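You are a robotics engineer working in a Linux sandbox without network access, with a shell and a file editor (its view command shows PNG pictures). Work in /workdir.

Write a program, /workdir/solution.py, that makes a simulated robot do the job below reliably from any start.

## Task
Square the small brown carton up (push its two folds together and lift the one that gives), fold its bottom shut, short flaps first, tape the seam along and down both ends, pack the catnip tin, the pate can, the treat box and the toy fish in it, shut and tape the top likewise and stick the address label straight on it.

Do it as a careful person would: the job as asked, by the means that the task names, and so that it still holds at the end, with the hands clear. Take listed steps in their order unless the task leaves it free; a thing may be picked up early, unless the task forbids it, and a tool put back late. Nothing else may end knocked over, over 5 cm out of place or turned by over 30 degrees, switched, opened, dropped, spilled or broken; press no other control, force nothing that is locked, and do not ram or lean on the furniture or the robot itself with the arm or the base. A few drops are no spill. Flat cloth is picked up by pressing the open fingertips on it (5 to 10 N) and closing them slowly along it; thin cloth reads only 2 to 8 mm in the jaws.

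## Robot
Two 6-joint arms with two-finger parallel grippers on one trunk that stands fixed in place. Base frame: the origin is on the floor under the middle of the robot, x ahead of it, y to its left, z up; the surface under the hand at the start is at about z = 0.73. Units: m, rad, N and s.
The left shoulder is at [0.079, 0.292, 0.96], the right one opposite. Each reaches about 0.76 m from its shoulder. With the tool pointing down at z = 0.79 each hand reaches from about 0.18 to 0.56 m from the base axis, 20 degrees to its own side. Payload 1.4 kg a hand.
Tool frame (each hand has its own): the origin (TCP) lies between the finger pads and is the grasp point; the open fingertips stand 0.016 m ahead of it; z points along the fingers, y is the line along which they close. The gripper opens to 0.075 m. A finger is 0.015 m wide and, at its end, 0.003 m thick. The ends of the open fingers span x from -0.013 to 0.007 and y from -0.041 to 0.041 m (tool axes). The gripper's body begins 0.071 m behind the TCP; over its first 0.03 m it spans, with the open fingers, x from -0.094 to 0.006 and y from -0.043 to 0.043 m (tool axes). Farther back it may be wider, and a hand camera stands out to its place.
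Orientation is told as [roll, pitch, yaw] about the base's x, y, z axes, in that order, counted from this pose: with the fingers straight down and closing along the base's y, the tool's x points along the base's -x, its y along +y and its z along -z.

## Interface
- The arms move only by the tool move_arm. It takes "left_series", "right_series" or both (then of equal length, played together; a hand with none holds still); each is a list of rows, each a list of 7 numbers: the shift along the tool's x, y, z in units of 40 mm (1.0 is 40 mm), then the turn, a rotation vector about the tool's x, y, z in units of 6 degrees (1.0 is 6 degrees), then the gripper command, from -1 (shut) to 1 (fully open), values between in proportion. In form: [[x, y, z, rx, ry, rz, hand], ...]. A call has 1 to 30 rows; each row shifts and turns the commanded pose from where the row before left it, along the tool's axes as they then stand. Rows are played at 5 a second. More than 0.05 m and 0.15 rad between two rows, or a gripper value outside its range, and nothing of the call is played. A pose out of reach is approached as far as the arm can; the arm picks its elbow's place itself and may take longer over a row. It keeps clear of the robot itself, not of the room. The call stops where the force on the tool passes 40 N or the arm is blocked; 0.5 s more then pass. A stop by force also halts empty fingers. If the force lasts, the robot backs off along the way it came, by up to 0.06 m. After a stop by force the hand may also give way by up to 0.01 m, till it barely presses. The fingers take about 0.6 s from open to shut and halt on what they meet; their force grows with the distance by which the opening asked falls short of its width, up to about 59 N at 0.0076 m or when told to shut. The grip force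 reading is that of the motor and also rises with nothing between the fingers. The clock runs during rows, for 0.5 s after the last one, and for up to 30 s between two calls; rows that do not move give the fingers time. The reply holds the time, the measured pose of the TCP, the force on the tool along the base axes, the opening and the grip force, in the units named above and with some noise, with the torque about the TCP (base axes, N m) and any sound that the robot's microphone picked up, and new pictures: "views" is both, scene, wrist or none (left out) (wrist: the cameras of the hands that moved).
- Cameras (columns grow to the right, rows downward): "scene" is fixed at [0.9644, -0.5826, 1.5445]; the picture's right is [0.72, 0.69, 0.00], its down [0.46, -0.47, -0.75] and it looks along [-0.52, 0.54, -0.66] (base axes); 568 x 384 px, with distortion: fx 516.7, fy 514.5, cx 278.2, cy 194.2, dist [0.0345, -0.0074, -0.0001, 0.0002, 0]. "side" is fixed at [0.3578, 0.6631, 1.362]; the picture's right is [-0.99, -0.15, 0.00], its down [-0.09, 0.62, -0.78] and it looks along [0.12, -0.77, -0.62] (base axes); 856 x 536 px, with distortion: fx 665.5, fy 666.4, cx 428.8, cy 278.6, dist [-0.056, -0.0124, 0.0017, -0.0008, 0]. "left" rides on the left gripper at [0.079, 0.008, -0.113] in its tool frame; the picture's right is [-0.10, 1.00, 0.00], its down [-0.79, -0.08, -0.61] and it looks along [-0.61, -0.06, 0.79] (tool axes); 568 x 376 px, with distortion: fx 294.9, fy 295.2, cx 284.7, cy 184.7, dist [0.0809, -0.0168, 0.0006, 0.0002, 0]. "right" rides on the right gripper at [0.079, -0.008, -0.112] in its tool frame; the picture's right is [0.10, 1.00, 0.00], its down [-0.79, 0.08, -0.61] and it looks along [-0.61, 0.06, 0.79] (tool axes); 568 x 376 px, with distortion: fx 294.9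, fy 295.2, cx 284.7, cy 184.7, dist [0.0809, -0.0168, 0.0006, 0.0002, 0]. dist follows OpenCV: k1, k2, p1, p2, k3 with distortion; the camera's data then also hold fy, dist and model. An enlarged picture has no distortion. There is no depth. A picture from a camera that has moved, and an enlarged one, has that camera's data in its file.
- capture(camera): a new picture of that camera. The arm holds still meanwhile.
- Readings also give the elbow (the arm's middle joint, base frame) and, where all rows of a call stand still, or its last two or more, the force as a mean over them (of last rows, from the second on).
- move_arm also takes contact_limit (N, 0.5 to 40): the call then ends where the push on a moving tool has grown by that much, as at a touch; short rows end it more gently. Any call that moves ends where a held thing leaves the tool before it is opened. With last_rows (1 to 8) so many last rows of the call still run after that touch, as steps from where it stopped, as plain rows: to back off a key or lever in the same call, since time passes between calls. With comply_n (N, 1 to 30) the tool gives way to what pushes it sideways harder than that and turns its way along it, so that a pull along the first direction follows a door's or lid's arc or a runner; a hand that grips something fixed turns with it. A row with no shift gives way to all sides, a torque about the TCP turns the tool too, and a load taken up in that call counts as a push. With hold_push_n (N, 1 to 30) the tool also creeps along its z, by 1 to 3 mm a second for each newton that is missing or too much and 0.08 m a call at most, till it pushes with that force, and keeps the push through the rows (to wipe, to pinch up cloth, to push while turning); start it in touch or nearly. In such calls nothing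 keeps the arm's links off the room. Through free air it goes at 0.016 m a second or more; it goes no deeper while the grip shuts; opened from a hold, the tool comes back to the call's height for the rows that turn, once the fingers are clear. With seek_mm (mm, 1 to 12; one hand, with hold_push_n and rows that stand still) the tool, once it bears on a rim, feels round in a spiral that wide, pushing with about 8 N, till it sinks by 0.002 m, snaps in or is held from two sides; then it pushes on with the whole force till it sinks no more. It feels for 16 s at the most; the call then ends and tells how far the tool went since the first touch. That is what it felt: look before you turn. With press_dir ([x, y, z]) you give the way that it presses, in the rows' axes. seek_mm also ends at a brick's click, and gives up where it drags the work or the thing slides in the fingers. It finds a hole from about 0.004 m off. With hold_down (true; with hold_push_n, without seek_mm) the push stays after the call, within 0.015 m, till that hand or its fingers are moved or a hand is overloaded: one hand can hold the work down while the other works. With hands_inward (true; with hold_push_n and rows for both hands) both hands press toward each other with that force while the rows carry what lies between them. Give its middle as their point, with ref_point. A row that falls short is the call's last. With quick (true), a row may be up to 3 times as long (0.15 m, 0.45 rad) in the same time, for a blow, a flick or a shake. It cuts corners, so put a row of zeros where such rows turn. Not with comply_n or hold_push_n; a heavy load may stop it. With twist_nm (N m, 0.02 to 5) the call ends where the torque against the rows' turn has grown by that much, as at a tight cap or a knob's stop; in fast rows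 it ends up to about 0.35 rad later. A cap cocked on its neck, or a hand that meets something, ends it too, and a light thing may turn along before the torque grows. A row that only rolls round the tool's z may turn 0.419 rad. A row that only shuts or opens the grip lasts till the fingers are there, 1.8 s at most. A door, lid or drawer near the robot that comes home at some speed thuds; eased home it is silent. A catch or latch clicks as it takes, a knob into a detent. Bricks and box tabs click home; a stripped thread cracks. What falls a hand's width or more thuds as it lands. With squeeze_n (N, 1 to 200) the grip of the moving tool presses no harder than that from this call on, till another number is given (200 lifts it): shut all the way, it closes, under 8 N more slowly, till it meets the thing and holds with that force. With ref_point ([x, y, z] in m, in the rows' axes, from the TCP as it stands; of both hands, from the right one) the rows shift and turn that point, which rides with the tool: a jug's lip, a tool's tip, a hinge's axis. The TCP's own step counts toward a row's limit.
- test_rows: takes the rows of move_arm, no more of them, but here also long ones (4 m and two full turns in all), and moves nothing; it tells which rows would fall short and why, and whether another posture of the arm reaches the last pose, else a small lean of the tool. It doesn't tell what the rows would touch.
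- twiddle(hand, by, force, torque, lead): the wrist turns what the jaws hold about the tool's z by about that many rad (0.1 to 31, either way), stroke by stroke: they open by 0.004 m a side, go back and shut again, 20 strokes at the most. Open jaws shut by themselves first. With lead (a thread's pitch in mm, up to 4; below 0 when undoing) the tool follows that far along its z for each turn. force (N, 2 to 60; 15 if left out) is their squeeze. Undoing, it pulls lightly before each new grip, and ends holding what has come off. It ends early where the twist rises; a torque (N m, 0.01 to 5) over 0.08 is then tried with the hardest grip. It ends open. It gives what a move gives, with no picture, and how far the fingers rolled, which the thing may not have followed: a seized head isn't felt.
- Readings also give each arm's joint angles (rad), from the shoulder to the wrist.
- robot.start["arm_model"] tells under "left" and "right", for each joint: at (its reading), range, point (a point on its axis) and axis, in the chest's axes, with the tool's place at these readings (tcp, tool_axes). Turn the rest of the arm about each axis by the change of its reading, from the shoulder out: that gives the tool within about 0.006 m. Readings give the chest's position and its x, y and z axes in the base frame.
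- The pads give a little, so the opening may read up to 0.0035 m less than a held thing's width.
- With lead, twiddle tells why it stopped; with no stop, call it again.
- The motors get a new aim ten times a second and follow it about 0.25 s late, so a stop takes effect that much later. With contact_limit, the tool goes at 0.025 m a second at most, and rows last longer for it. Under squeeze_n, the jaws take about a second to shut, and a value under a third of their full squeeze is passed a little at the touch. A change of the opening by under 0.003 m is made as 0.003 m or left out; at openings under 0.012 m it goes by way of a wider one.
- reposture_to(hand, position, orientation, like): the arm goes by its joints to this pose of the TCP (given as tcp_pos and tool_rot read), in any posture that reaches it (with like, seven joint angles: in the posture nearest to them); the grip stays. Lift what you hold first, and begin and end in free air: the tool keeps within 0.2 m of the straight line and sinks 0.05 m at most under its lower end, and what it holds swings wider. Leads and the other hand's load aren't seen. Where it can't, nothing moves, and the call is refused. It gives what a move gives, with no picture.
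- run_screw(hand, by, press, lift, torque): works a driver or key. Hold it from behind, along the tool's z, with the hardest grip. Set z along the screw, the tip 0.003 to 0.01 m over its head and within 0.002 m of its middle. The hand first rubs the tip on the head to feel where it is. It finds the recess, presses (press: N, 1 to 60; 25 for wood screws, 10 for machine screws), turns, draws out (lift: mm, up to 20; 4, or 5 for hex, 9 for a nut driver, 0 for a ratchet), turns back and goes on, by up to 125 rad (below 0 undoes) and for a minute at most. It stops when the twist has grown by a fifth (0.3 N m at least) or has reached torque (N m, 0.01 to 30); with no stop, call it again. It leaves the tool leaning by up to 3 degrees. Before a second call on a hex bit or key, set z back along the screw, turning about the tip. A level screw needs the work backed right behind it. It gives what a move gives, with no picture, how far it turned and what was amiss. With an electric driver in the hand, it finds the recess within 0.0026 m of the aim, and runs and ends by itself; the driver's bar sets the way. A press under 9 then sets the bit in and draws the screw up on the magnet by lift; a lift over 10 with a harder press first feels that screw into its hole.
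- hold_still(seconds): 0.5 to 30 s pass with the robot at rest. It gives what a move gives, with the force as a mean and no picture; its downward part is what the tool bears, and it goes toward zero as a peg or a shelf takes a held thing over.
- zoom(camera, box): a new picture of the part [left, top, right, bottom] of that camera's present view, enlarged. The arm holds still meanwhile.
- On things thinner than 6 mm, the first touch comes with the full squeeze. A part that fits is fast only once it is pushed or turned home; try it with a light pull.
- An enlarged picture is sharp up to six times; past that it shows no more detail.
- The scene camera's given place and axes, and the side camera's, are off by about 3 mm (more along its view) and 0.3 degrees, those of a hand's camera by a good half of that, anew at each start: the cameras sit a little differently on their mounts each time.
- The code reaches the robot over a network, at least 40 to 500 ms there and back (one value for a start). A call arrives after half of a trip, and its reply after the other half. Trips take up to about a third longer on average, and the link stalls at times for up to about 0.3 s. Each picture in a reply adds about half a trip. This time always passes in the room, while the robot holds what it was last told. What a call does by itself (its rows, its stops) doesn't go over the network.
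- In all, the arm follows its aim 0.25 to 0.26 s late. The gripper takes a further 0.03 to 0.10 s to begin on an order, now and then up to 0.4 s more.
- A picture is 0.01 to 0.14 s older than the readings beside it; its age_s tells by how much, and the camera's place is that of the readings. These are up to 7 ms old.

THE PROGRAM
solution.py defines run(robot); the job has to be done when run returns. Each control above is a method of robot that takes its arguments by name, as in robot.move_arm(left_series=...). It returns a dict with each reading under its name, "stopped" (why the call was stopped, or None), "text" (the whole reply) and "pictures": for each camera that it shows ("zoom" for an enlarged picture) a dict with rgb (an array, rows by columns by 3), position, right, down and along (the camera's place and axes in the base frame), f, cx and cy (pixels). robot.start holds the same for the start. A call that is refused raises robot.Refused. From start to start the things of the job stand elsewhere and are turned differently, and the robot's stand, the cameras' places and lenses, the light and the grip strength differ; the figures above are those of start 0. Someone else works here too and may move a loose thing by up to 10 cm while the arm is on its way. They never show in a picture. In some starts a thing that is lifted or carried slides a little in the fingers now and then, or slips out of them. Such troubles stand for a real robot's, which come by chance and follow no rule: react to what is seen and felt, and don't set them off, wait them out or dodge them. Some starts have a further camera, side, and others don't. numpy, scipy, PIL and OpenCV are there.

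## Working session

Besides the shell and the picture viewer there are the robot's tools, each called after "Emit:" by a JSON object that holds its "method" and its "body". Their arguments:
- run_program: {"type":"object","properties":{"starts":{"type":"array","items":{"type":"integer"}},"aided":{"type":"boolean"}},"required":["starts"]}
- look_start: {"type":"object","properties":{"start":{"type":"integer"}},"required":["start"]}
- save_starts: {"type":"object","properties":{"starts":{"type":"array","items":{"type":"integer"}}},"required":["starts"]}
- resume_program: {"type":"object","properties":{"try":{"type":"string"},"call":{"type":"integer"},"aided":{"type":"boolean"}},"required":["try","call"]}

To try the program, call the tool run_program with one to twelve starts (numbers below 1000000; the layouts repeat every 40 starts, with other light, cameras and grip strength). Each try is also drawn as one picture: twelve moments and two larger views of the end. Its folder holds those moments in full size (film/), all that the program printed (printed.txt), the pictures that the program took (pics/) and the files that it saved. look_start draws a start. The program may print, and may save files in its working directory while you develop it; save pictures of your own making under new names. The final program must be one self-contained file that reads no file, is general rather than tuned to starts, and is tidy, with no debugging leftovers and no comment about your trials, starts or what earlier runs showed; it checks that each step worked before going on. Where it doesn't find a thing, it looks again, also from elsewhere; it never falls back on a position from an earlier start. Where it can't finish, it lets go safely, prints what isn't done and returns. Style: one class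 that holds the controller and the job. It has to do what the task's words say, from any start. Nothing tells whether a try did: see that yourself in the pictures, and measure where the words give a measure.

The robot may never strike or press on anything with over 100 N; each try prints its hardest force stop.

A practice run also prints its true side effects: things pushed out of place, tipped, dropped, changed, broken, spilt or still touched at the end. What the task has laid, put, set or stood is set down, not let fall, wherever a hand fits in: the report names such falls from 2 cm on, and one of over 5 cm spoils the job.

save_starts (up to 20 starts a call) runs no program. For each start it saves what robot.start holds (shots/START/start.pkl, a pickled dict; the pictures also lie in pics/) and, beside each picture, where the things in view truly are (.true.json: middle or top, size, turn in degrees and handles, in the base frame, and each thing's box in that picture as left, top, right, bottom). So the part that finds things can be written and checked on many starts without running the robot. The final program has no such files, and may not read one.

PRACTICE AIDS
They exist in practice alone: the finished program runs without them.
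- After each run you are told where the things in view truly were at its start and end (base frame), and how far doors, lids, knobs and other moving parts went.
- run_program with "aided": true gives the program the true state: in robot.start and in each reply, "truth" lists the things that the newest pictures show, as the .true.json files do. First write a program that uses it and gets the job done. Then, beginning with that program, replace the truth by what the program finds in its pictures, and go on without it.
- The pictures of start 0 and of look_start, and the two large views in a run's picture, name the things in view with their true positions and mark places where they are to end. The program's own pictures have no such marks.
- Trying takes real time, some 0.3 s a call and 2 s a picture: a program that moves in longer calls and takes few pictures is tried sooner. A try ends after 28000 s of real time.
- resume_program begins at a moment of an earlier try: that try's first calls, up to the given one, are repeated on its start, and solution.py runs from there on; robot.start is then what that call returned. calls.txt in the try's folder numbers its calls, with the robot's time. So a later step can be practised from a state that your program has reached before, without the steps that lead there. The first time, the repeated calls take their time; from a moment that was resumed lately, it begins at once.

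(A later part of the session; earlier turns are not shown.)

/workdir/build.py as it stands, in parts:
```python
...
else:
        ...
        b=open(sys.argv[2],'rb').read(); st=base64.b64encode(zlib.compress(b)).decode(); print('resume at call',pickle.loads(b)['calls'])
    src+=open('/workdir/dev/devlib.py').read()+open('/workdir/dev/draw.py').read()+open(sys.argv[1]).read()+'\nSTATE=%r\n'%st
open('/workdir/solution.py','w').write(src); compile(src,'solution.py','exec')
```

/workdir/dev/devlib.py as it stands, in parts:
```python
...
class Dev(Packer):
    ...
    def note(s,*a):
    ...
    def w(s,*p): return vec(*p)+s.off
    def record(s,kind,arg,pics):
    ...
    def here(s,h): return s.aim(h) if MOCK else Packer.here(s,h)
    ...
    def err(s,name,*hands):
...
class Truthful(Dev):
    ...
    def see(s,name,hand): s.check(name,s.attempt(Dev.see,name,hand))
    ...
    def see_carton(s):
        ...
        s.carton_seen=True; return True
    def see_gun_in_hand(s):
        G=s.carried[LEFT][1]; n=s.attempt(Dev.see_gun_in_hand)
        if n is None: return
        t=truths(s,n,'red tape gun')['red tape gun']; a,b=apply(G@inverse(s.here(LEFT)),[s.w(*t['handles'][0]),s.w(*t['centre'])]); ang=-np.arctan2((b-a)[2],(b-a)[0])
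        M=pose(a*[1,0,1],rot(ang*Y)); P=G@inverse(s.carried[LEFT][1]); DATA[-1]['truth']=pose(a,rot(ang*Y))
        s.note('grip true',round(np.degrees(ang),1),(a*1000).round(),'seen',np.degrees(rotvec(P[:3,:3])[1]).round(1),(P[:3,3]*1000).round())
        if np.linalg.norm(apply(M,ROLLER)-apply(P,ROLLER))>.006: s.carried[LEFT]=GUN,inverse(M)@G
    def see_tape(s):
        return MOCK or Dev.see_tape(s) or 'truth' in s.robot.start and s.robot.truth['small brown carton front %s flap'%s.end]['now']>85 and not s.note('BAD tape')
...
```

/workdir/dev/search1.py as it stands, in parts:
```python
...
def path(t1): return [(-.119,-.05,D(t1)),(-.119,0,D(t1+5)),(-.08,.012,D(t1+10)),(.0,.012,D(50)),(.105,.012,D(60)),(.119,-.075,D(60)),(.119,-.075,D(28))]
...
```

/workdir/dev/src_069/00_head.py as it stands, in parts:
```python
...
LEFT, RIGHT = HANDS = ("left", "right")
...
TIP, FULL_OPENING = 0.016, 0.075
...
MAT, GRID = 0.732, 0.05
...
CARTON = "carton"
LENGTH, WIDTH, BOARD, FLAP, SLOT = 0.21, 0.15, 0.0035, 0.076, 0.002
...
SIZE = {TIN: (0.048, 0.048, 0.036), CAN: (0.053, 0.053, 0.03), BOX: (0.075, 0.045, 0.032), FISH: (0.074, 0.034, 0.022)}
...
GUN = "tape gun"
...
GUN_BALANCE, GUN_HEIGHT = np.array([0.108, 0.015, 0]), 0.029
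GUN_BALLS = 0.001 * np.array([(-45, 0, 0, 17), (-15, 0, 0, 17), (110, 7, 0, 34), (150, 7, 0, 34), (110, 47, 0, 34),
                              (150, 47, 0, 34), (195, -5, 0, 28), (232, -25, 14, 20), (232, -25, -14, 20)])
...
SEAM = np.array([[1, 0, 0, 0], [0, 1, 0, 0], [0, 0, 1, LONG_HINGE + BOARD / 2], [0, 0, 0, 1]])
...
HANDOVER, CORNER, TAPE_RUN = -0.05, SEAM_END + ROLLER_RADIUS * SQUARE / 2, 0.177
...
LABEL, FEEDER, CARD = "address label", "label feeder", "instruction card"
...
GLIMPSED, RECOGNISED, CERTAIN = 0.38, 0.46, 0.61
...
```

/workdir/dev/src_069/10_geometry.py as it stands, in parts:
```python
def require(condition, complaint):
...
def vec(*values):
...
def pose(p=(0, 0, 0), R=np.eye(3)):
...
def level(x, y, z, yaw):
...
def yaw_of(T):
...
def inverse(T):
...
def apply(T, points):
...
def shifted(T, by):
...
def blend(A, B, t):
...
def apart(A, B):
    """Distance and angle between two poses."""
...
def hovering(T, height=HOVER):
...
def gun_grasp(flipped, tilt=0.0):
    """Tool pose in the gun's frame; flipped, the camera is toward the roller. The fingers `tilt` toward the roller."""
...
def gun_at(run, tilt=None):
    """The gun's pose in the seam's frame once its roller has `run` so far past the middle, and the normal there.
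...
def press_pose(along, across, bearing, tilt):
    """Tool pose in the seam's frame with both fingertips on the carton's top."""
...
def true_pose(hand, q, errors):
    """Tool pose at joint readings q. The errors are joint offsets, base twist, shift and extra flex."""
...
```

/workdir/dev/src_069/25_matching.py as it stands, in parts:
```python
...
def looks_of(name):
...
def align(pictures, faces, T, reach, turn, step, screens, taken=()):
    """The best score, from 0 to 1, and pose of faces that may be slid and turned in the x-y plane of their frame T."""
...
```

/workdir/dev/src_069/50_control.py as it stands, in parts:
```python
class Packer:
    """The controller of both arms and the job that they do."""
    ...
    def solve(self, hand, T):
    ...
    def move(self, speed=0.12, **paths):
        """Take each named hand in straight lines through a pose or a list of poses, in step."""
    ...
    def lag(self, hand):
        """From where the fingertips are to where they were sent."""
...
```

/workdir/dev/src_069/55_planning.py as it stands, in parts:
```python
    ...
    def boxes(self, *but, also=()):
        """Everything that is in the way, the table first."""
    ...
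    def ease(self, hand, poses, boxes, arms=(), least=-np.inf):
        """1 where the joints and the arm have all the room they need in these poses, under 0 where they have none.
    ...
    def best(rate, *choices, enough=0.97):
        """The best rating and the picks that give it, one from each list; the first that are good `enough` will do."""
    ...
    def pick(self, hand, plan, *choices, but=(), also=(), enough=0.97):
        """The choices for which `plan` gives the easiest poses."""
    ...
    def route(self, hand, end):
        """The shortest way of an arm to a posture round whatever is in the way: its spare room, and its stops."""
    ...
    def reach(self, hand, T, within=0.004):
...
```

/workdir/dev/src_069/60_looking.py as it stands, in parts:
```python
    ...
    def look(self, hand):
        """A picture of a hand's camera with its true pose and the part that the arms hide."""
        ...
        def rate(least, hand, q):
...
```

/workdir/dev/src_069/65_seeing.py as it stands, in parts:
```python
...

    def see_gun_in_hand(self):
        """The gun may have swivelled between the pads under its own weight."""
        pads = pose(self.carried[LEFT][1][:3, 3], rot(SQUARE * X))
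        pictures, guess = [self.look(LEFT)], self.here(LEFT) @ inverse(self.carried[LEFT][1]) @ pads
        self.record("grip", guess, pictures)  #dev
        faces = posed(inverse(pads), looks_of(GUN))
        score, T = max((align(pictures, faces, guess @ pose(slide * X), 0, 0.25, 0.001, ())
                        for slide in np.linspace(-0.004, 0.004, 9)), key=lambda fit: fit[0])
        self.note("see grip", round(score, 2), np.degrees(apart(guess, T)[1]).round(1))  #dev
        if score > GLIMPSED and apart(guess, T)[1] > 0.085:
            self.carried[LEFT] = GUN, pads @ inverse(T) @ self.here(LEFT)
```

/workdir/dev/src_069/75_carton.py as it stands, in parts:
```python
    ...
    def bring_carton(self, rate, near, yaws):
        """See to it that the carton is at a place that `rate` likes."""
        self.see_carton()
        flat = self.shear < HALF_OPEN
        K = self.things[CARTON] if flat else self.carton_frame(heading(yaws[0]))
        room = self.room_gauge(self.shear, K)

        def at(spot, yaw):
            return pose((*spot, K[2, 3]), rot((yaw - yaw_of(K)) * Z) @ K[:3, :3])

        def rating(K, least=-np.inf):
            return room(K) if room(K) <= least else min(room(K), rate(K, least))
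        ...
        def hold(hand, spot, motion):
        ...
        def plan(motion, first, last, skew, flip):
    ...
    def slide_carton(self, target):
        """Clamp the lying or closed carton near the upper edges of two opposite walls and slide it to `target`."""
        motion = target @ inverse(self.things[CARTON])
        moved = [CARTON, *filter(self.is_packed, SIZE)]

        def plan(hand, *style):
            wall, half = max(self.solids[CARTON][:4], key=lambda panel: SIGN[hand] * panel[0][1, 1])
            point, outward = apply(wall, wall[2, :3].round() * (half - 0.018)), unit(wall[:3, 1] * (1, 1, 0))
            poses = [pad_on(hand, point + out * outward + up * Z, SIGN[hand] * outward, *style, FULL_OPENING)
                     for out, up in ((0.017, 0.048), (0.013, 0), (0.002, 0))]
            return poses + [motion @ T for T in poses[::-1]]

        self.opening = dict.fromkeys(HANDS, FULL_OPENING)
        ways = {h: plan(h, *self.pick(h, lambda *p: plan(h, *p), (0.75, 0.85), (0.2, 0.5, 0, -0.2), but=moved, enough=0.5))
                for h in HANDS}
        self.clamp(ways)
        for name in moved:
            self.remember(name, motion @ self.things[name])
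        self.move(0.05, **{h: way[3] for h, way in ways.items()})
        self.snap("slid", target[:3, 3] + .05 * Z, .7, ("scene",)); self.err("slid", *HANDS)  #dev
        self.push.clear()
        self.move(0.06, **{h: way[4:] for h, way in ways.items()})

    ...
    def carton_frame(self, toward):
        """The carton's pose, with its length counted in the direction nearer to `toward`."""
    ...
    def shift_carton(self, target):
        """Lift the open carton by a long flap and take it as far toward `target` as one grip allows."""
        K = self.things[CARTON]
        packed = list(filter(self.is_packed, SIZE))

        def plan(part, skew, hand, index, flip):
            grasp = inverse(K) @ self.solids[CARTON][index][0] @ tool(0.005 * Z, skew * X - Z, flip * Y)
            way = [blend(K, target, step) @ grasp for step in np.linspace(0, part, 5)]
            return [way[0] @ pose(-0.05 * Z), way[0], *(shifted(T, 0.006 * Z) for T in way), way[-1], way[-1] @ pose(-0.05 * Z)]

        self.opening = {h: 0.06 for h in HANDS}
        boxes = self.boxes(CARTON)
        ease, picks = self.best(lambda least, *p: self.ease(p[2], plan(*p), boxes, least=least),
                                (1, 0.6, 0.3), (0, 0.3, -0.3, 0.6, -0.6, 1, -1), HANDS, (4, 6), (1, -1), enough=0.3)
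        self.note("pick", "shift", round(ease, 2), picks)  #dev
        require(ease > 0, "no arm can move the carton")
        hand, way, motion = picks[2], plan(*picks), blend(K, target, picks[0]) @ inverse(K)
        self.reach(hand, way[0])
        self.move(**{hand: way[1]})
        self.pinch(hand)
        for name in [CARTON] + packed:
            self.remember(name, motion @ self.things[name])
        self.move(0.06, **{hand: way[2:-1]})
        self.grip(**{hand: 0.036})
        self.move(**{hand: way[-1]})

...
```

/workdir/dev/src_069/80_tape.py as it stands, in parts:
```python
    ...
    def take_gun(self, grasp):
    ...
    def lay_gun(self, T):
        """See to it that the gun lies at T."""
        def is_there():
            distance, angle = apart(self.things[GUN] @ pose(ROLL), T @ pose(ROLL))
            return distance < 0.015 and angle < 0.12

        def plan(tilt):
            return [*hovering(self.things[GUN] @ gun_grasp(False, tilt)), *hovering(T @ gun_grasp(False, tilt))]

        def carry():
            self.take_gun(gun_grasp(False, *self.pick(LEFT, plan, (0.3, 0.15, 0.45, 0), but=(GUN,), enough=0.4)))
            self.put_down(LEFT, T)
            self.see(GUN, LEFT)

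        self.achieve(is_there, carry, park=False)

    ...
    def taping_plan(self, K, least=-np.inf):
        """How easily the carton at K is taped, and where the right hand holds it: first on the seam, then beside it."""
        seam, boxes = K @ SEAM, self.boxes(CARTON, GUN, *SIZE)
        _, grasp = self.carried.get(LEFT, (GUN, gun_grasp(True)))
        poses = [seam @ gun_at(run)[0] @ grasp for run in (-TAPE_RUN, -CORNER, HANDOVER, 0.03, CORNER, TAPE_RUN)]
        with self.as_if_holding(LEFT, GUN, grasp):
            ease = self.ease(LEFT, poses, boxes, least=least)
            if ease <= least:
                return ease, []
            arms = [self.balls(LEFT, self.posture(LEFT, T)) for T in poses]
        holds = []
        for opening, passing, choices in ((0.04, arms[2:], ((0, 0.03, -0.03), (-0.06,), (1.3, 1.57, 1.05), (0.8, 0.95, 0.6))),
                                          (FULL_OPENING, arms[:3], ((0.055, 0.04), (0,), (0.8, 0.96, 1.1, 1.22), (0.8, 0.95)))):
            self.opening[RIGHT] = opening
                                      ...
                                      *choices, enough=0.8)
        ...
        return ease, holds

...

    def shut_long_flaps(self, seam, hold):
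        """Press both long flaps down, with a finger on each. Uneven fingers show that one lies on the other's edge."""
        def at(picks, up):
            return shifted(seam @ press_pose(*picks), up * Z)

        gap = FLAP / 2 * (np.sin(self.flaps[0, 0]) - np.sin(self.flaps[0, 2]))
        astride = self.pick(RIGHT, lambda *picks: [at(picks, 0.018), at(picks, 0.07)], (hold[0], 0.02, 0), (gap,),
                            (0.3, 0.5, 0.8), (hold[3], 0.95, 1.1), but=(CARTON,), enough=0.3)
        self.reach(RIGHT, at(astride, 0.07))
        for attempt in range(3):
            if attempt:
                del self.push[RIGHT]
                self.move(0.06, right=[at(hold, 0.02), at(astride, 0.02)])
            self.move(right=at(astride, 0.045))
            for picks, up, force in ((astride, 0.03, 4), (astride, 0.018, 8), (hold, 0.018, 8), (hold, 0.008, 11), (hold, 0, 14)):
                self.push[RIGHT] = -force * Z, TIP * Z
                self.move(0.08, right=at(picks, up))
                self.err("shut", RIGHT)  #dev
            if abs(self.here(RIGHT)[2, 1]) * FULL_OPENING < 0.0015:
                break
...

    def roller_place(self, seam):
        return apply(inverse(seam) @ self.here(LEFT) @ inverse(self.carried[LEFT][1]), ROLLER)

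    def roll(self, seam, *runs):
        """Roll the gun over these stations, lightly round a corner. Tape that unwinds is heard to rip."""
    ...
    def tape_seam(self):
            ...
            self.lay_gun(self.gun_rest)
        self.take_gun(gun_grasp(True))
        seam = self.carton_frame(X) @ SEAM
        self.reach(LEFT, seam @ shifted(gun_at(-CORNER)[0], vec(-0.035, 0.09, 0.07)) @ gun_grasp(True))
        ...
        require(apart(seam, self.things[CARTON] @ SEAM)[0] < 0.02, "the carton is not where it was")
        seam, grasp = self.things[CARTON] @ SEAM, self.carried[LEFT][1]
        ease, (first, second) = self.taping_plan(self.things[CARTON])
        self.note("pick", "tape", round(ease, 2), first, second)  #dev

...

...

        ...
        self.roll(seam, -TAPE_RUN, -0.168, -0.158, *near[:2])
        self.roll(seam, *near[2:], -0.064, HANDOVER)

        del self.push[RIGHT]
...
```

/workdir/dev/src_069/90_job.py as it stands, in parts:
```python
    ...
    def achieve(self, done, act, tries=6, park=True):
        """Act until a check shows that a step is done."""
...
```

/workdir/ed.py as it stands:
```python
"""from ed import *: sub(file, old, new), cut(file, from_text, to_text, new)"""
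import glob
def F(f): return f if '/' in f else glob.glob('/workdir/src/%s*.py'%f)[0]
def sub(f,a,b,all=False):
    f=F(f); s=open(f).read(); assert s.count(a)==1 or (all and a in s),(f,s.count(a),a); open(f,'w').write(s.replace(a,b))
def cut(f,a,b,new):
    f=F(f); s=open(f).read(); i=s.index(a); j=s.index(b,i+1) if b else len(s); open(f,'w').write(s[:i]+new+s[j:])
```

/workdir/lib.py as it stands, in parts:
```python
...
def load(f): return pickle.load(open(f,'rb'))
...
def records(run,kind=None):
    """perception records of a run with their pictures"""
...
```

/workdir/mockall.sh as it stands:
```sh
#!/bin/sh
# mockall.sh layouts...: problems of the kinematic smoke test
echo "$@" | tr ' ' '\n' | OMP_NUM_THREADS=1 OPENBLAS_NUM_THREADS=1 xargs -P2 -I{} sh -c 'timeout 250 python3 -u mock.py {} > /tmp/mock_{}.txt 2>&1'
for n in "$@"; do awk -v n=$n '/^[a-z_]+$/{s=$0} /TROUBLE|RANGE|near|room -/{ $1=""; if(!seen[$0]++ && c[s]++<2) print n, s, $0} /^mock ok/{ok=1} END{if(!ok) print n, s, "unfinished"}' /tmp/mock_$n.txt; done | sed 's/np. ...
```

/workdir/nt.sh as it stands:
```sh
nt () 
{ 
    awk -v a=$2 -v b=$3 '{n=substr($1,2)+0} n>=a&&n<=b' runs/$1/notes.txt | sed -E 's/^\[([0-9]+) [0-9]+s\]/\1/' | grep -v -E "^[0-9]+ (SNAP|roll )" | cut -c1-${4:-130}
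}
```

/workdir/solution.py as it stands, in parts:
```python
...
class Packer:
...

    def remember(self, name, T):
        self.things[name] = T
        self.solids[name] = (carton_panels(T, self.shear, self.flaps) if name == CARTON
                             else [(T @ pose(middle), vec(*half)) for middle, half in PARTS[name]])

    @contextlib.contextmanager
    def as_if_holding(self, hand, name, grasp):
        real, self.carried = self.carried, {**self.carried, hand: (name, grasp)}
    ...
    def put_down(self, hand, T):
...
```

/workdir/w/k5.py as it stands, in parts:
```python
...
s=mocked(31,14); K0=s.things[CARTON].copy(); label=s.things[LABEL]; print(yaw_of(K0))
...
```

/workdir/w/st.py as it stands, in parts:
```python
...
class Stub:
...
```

```bash
cd /workdir && cat > /tmp/e.py <<'E'
from ed import *
sub('70','''    def remember(self, name, T):
        self.things[name] = T
''','''    def remember(self, name, T):
        """Note where a thing is. What lies in the carton goes with it."""
        if name == CARTON and CARTON in self.things:
            for good in filter(self.is_packed, SIZE):
                self.remember(good, T @ inverse(self.things[CARTON]) @ self.things[good])
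        self.things[name] = T
''')
sub('75','''        for name in moved:
            self.remember(name, motion @ self.things[name])
''','''        self.remember(CARTON, target)
''')
sub('75','''        packed = list(filter(self.is_packed, SIZE))
''','')
sub('75','''        hand, way, motion = picks[2], plan(*picks), blend(K, target, picks[0]) @ inverse(K)
''','''        hand, way = picks[2], plan(*picks)
''')
sub('75','''        for name in [CARTON] + packed:
            self.remember(name, motion @ self.things[name])
''','''        self.remember(CARTON, blend(K, target, picks[0]))
''')
cut('65','    def see_gun_in_hand(self):',None,'''    def gun_has_slid(self):
        """Whether the hand's camera shows the gun elsewhere in the jaws than it was taken."""
        pictures, T = [self.look(LEFT)], self.here(LEFT) @ inverse(self.carried[LEFT][1])
        self.record("grip", T, pictures)  #dev
        score, slide = max((align(pictures, looks_of(GUN), T @ pose(slide * X), 0, 0, 0.001, ())[0], slide)
                           for slide in np.linspace(-0.02, 0.02, 41))
        self.note("see grip", round(score, 2), round(slide * 1000))  #dev
        return score < GLIMPSED or abs(slide) > 0.0045
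''')
cut('80','        def plan(tilt):\n            return [*hovering(self.things[GUN]','        self.achieve(is_there, carry, park=False)','''        def rate(least, direct, grip):
            poses = [P for G in (self.things[GUN], T if direct else self.gun_rest) for P in hovering(G @ gun_grasp(*grip))]
            return self.ease(LEFT, poses, self.boxes(GUN), least=least)

        def carry():
            self.opening[LEFT] = 0.05
            for place in (T, self.gun_rest):
                ease, (grip,) = self.best(lambda least, grip: rate(least, place, grip), GUN_GRIPS, enough=0.4)
                self.note("pick", "gun", round(ease, 2), grip)  #dev
                if ease >= 0:
                    self.take_gun(gun_grasp(*grip))
                    self.put_down(LEFT, place)
                    return self.see(GUN, LEFT)
            raise RuntimeError("the tape gun is out of reach")

''')
sub('80','''        def rate(least, direct, grip):
            poses = [P for G in (self.things[GUN], T if direct else self.gun_rest) for P in hovering(G @ gun_grasp(*grip))]
''','''        def rate(least, place, grip):
            poses = [*hovering(self.things[GUN] @ gun_grasp(*grip)), *hovering(place @ gun_grasp(*grip))]
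''')
sub('80','"""See to it that the gun lies at T."""','"""See to it that the gun lies at T. If no one grip takes it there, it is gripped anew at its resting place."""')
sub('00','''GUN_BALLS = 0.001''','''GUN_GRIPS = [(False, tilt) for tilt in (0.3, 0.15, 0.45, 0, -0.2)] + [(True, tilt) for tilt in (0, -0.3, 0.3)]
GUN_BALLS = 0.001''')
sub('80','''        seam, boxes = K @ SEAM, self.boxes(CARTON, GUN, *SIZE)
        _, grasp = self.carried.get(LEFT, (GUN, gun_grasp(True)))
''','''        seam, grasp, boxes = K @ SEAM, gun_grasp(True), self.boxes(CARTON, GUN, *SIZE)
''')
cut('80','    def shut_long_flaps(','    def roller_place','''    def shut_long_flaps(self, seam, hold):
        """Press the long flaps flat with a finger on each, and only then swing the hand out of the gun's way."""
        def at(picks, up, across=0.0):
            return seam @ shifted(press_pose(*picks), vec(0, across, up))

        gap = FLAP / 2 * (np.sin(self.flaps[0, 0]) - np.sin(self.flaps[0, 2]))
        astride = self.pick(RIGHT, lambda *picks: [at(picks, 0.005), at(picks, 0.07, gap)], (hold[0], 0.02, 0), (0,),
                            (0.3, 0.5, 0.8), (hold[3], 0.95, 1.1), but=(CARTON,), enough=0.3)
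        self.reach(RIGHT, at(astride, 0.07, gap))
        self.move(right=at(astride, 0.045, gap))
        for force, T in ((4, at(astride, 0.03, gap / 2)), (8, at(astride, 0.018, 0.002)), (10, at(astride, 0.005, 0.002)),
                         (8, at(hold, 0.005, 0.007)), (11, at(hold, 0.003, 0.002)), (14, at(hold, 0))):
            self.push[RIGHT] = -force * Z, TIP * Z
            self.move(0.08, right=T)
            self.err("shut", RIGHT)  #dev
        require(abs(self.lag(RIGHT)[2]) < 0.018, "the long flaps do not close")
        require(abs(self.here(RIGHT)[2, 1]) * FULL_OPENING < 0.0015, "one long flap lies on the other")

''')
cut('80','        self.take_gun(gun_grasp(True))\n','        self.see_carton()\n        require(apart(seam','''        seam, grasp = self.carton_frame(X) @ SEAM, gun_grasp(True)
        for last in (False, False, True):
            self.take_gun(grasp)
            self.reach(LEFT, seam @ shifted(gun_at(-CORNER)[0], vec(-0.035, 0.09, 0.07)) @ grasp)
            if last or not self.gun_has_slid():
                break
            self.put_down(LEFT, self.gun_rest)
''')
sub('80','''        seam, grasp = self.things[CARTON] @ SEAM, self.carried[LEFT][1]
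''','''        seam = self.things[CARTON] @ SEAM
''')
sub('80','''        self.roll(seam, *near[2:], -0.064, HANDOVER)
''','''        shoved = max(0, self.roller_place(seam)[0] + CORNER - 0.001)
        seam = seam @ pose(shoved * X)
        self.roll(seam, *near[2:], -0.064, HANDOVER)
''')
cut('dev/devlib.py','    def see_gun_in_hand(s):','    def see_tape(s):','''    def gun_has_slid(s): return not MOCK and Dev.gun_has_slid(s)
''')
E
./r /tmp/e.py && python3 - <<'E'
import re,glob
import numpy as np
# level of fingers at the end of shut
import pickle,sys
sys.path.insert(0,'/workdir')
from lib import *
for d in sorted(glob.glob('runs/069_start*')):
    L={e['n']:e for e in load(d+'/log.pkl')}; s=Packer.__new__(Packer); s.__dict__.update(load(d+'/ck_7.pkl'))
    ns=[int(l[1:].split()[0]) for l in open(d+'/notes.txt') if ' shut right' in l][4::5]; o=[]
    for n in ns:
        e=L[n]; s.reply=e['r']; s.drift=e['drift']; s.push={RIGHT:(-14*Z,TIP*Z)}; o.append(round(s.here(RIGHT)[2,1]*75,1))
    print(d,[float(x) for x in o])
print(CORNER)
E
```

```text
runs/069_start24 [-0.2, 0.1]
runs/069_start28 [-0.2, -0.2, -3.1, -3.3, 9.0, -2.8, 5.6, 2.6, -0.1, -1.7, -3.4, -3.6]
runs/069_start30 [0.0, 0.2]
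runs/069_start32 [-0.5, -0.3, -0.3]
runs/069_start34 [0.1, 0.2]
runs/069_start36 [-0.6, -0.4]
runs/069_start37 [-0.7, -0.7, -0.5]
runs/069_start38 [-0.4, -0.3]
runs/069_start60 [-0.9, -0.7, -0.6]
runs/069_start61 [-0.7]
runs/069_start63 [-0.7, -0.3]
runs/069_start79 [-0.0, -0.9]
0.11792477796076938
```

```bash
cd /workdir && cat > /tmp/e.py <<'E'
from ed import *
sub('80','FULL_OPENING < 0.0015, "one','FULL_OPENING < 0.0022, "one')
E
./r /tmp/e.py; cat > /tmp/a.py <<'E'
from w.st import *
for run in ('069_start79','069_start60'):
  s=Packer.__new__(Packer); s.__dict__.update(load('runs/%s/ck_12.pkl'%run)); s.note=lambda *a:print(*a); s.robot=Stub(); s.opening[LEFT]=.05
  print(s.gun_rest[:3,3],yaw_of(s.gun_rest),s.gun_home[:3,3],s.front,s.side)
  def e(G):
    rate=lambda least,grip: s.ease(LEFT,[*hovering(G@gun_grasp(*grip)),*hovering(s.gun_rest@gun_grasp(*grip))],s.boxes(GUN),least=least)
    return s.best(rate,GUN_GRIPS,enough=.4)
  print(e(level(.533,.473,MAT+GUN_HEIGHT,np.radians(-117))))
  for x,y in ((.3,.55),(.4,.55),(.45,.45),(.53,.47),(.58,.4),(.5,.3),(.4,.3),(.3,.3)):
    print((x,y),['%.1f'%e(level(x,y,MAT+GUN_HEIGHT,a))[0] for a in np.radians(np.arange(-180,180,30))])
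  # path of the gun
  seam=s.carton_frame(X)@SEAM; g=gun_grasp(True); s.carried[LEFT]=GUN,g; del s.solids[GUN]; s.goal[LEFT]=s.solve(LEFT,shifted(s.gun_rest@g,.03*Z))
  room,stops=s.route(LEFT,s.solve(LEFT,seam@shifted(gun_at(-CORNER)[0],vec(-.035,.09,.07))@g))
  for q in np.vstack([np.linspace(a,b,2+int(abs(b-a).max()/.3))[1:] for a,b in zip(stops,stops[1:])]):
    G=true_pose(LEFT,q,s.errors[LEFT])@inverse(g); print(apply(G,GUN_BALANCE).round(2),'x',G[:3,0].round(1),'z',G[:3,2].round(1))
E
./r /tmp/a.py
```

```text
[0.217 0.594 0.761] -0.9999999999999991 [0.346 0.479 0.761] 0.23000000000000015 0.5640000000000011
(np.float64(0.7012134680465596), ((True, 0),))
(0.3, 0.55) ['1.0', '1.0', '1.0', '1.0', '0.6', '0.6', '0.6', '0.6', '0.6', '0.6', '0.6', '0.6']
(0.4, 0.55) ['1.0', '1.0', '1.0', '1.0', '0.6', '0.6', '0.6', '0.6', '0.6', '0.6', '0.6', '0.6']
(0.45, 0.45) ['1.0', '1.0', '1.0', '0.6', '0.6', '0.6', '0.6', '0.6', '0.6', '0.6', '0.6', '1.0']
(0.53, 0.47) ['0.9', '1.0', '0.9', '0.6', '0.6', '-0.1', '-0.1', '-0.1', '-0.1', '0.5', '0.6', '0.9']
(0.58, 0.4) ['1.0', '1.0', '1.0', '-2.8', '-2.1', '-1.7', '-2.2', '-2.3', '-1.1', '-2.9', '-0.2', '1.0']
(0.5, 0.3) ['1.0', '1.0', '0.4', '0.6', '0.6', '0.6', '0.6', '0.6', '0.6', '0.6', '0.4', '1.0']
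(0.4, 0.3) ['1.0', '1.0', '0.4', '0.6', '0.6', '0.6', '0.6', '0.6', '0.6', '0.6', '0.6', '1.0']
(0.3, 0.3) ['1.0', '1.0', '0.7', '0.6', '0.6', '0.6', '0.6', '0.6', '0.6', '0.6', '0.6', '0.5']
[0.29 0.51 0.79] x [ 0.5 -0.8 -0. ] z [-0. -0.  1.]
[0.35 0.44 0.85] x [ 0.1 -1.  -0.1] z [-0.2 -0.1  1. ]
[0.37 0.34 0.9 ] x [-0.3 -0.9 -0.3] z [-0.5 -0.1  0.9]
[0.37 0.25 0.94] x [-0.6 -0.7 -0.5] z [-0.7  0.1  0.7]
[0.33 0.16 0.98] x [-0.6 -0.4 -0.7] z [-0.8  0.4  0.5]
[0.27 0.09 1.01] x [-0.4 -0.1 -0.9] z [-0.7  0.7  0.2]
[0.2  0.05 1.05] x [-0.1 -0.  -1. ] z [-0.4  0.9  0. ]
[0.2  0.05 1.05] x [-0.1 -0.  -1. ] z [-0.4  0.9  0. ]
[0.246 0.518 0.761] -1.1999999999999993 [0.312 0.373 0.761] 0.1780000000000001 0.472000000000001
(1, ((True, 0),))
(0.3, 0.55) ['1.0', '1.0', '1.0', '1.0', '0.6', '0.6', '0.6', '0.6', '0.6', '0.6', '0.6', '0.6']
(0.4, 0.55) ['1.0', '1.0', '1.0', '1.0', '0.6', '0.6', '0.6', '0.6', '0.6', '0.6', '0.6', '0.6']
(0.45, 0.45) ['1.0', '1.0', '1.0', '0.6', '0.6', '0.6', '0.6', '0.6', '0.6', '0.6', '0.6', '1.0']
(0.53, 0.47) ['1.0', '1.0', '1.0', '0.6', '0.6', '0.3', '0.3', '0.3', '0.3', '0.5', '0.6', '1.0']
(0.58, 0.4) ['1.0', '1.0', '1.0', '0.1', '1.0', '-0.2', '-0.2', '-0.2', '-0.2', '0.4', '0.7', '1.0']
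(0.5, 0.3) ['1.0', '1.0', '1.0', '0.6', '0.6', '0.6', '0.6', '0.6', '0.6', '0.6', '0.5', '1.0']
(0.4, 0.3) ['1.0', '1.0', '0.6', '0.6', '0.6', '0.6', '0.6', '0.6', '0.6', '0.6', '0.5', '1.0']
(0.3, 0.3) ['1.0', '1.0', '0.5', '0.6', '0.6', '0.6', '0.6', '0.6', '0.6', '0.6', '0.6', '0.5']
[0.3  0.42 0.79] x [ 0.4 -0.9  0. ] z [-0.  0.  1.]
[0.34 0.38 0.85] x [ 0.  -1.  -0.1] z [-0.3 -0.1  1. ]
[0.36 0.31 0.91] x [-0.3 -0.9 -0.3] z [-0.6 -0.1  0.8]
[0.36 0.24 0.96] x [-0.5 -0.7 -0.5] z [-0.8  0.   0.6]
[0.33 0.18 1.02] x [-0.5 -0.5 -0.8] z [-0.9  0.3  0.4]
[0.28 0.13 1.07] x [-0.3 -0.3 -0.9] z [-0.8  0.5  0.1]
[0.21 0.1  1.11] x [-0.  -0.3 -1. ] z [-0.6  0.7 -0.2]
[0.14 0.1  1.15] x [ 0.3 -0.4 -0.9] z [-0.3  0.8 -0.4]
[0.17 0.07 1.1 ] x [ 0.1 -0.2 -1. ] z [-0.4  0.9 -0.2]
[0.19 0.05 1.05] x [-0.1 -0.  -1. ] z [-0.4  0.9  0. ]
```

```bash
cd /workdir && python3 build.py dev/f1.py && (NOISE=1 sh mockall.sh 28 39 > /tmp/m.txt; cat /tmp/m.txt); python3 mont.py 5 380 $(ls runs/069_start*/*done_side.jpg); grep -h "see address" runs/069_start*/notes.txt | cut -c1-80 | awk '{printf "%s %s %s %s %s; ", $6,$7,$8,$9,$10}'
```

```text
28 tape_end  travel left room -0.006019923397358368
28 tape_end  travel left room -0.007086564460429892
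28 stick_label  near {'arms': 0}
39 tape_end  travel left room -0.007512668845290012
39 tape_end  travel left room -0.003813148003897846
39 stick_label  near {'arms': 0}
0.82 [ 0.536 -0.205] 0; 0.89 [0.418 0.021] 27 ; 0.89 [0.417 0.021] 27 ; 0.81 [ 0.534 -0.195] 0; 0.9 [0.419 0.023] 25 ; 0.91 [0.419 0.024] 25 ; 0.81 [ 0.534 -0.222] 1; 0.81 [0.416 0.019] 25 ; 0.81 [0.416 0.018] 25 ; 0.87 [ 0.52 -0.243] -6; 0.9 [0.391 0.07 ] 26; 0.91 [0.391 0.07 ] 26; 0.81 [ 0.561 -0.236] -14; 0.88 [0.415 0.021] 25 ; 0.89 [0.413 0.022] 26 ; 0.87 [ 0.539 -0.177] -7; 0.89 [0.422 0.014] 26 ; 0.88 [0.422 0.014] 25 ; 0.81 [ 0.52 -0.133] 4; 0.78 [0.415 0.022] 32 ; 0.85 [0.415 0.022] 33 ; 0.81 [ 0.509 -0.208] -22; 0.66 [0.415 0.019] 25 ; 0.69 [ 0.538 -0.2 ]; 0.68 [ 0.538 -0.199] -22; 0.72 [0.414 0.111] 25 ; 0.7 [0.414 0.111] 24 ; 0.86 [ 0.615 -0.151] 27; 0.78 [0.426 0.023] 24 ; 0.72 [0.426 0.022] 25 ; 
```

View /workdir/pics/m.png

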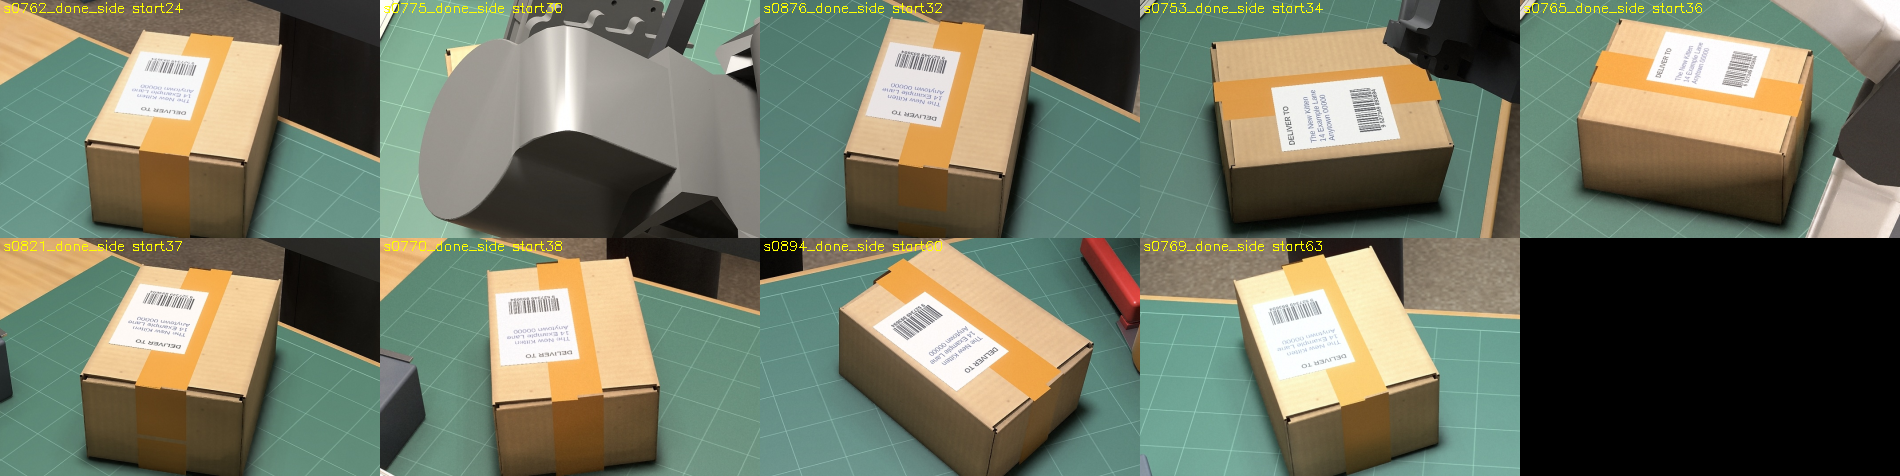

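```bash
cd /workdir && cat > /tmp/a.py <<'E'
from w.pd import *
ims=[]
for run,n0 in (('069_start60',820),('069_start63',740)):
  for r in records(run,'label carton'):
    if r['n']>n0 and (r['kind']=='label' or r['state']['things'][LABEL][2,3]>.82):
      for p in r['pics']:
        im=np.uint8(np.clip(p['rgb']*p['tint'],0,255))[:,:,::-1].copy(); cv2.putText(im,'%s %d'%(run,r['n']),(5,20),0,.7,(255,255,0),2); ims.append(cv2.resize(im,(454,300),interpolation=cv2.INTER_AREA))
print(len(ims)); ims=ims[:5]+ims[-3:]
cv2.imwrite('pics/m.png',np.vstack([np.hstack(ims[i:i+4]) for i in range(0,8,4)]))
E
./r /tmp/a.py; . ./nt.sh; nt 069_start60 820 900 150 | grep -v "right tip\|left tip"
```

```text
11
823 see tape gun 0.6 [0.31  0.374] -3 
825 DONE put_gun_back real 3295 cpu 191
827 see carton 0.71 [0.403 0.048 0.784] yaw 25 up 1 shear 90 [90. 96. 90. 92.]
830 see address label 0.81 [ 0.509 -0.208] -22 
830 pick label 0.91 [0.45, 0.3, -1] right
841 pick lay 0.45 [0.416 0.021 0.837] [0.3, 3.6, 0]
862 see carton 0.68 [0.404 0.048 0.784] yaw 25 up 1 shear 90 [90. 96. 90. 92.]
862 see address label 0.66 [0.415 0.019] 25 
865 see address label 0.69 [ 0.538 -0.2  ] -22 
867 see carton 0.7 [0.403 0.05  0.784] yaw 25 up 1 shear 90 [90. 96. 90. 92.]
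870 see address label 0.68 [ 0.538 -0.199] -22 
870 pick label -0.08 [0.6, 0, 1] left
870 pick left 1 [0.75, 0.2]
870 pick right 0.74 [0.75, 0.2]
879 TROUBLE the carton stands in the way of the label take_label < lay_label < achieve
884 see carton 0.68 [0.404 0.141 0.784] yaw 24 up 1 shear 90 [90. 96. 90. 92.]
884 see address label 0.72 [0.414 0.111] 25 
891 see carton 0.69 [0.403 0.14  0.784] yaw 24 up 1 shear 90 [90. 96. 90. 92.]
891 see address label 0.7 [0.414 0.111] 24 
892 DONE stick_label real 3612 cpu 209
894 END
```

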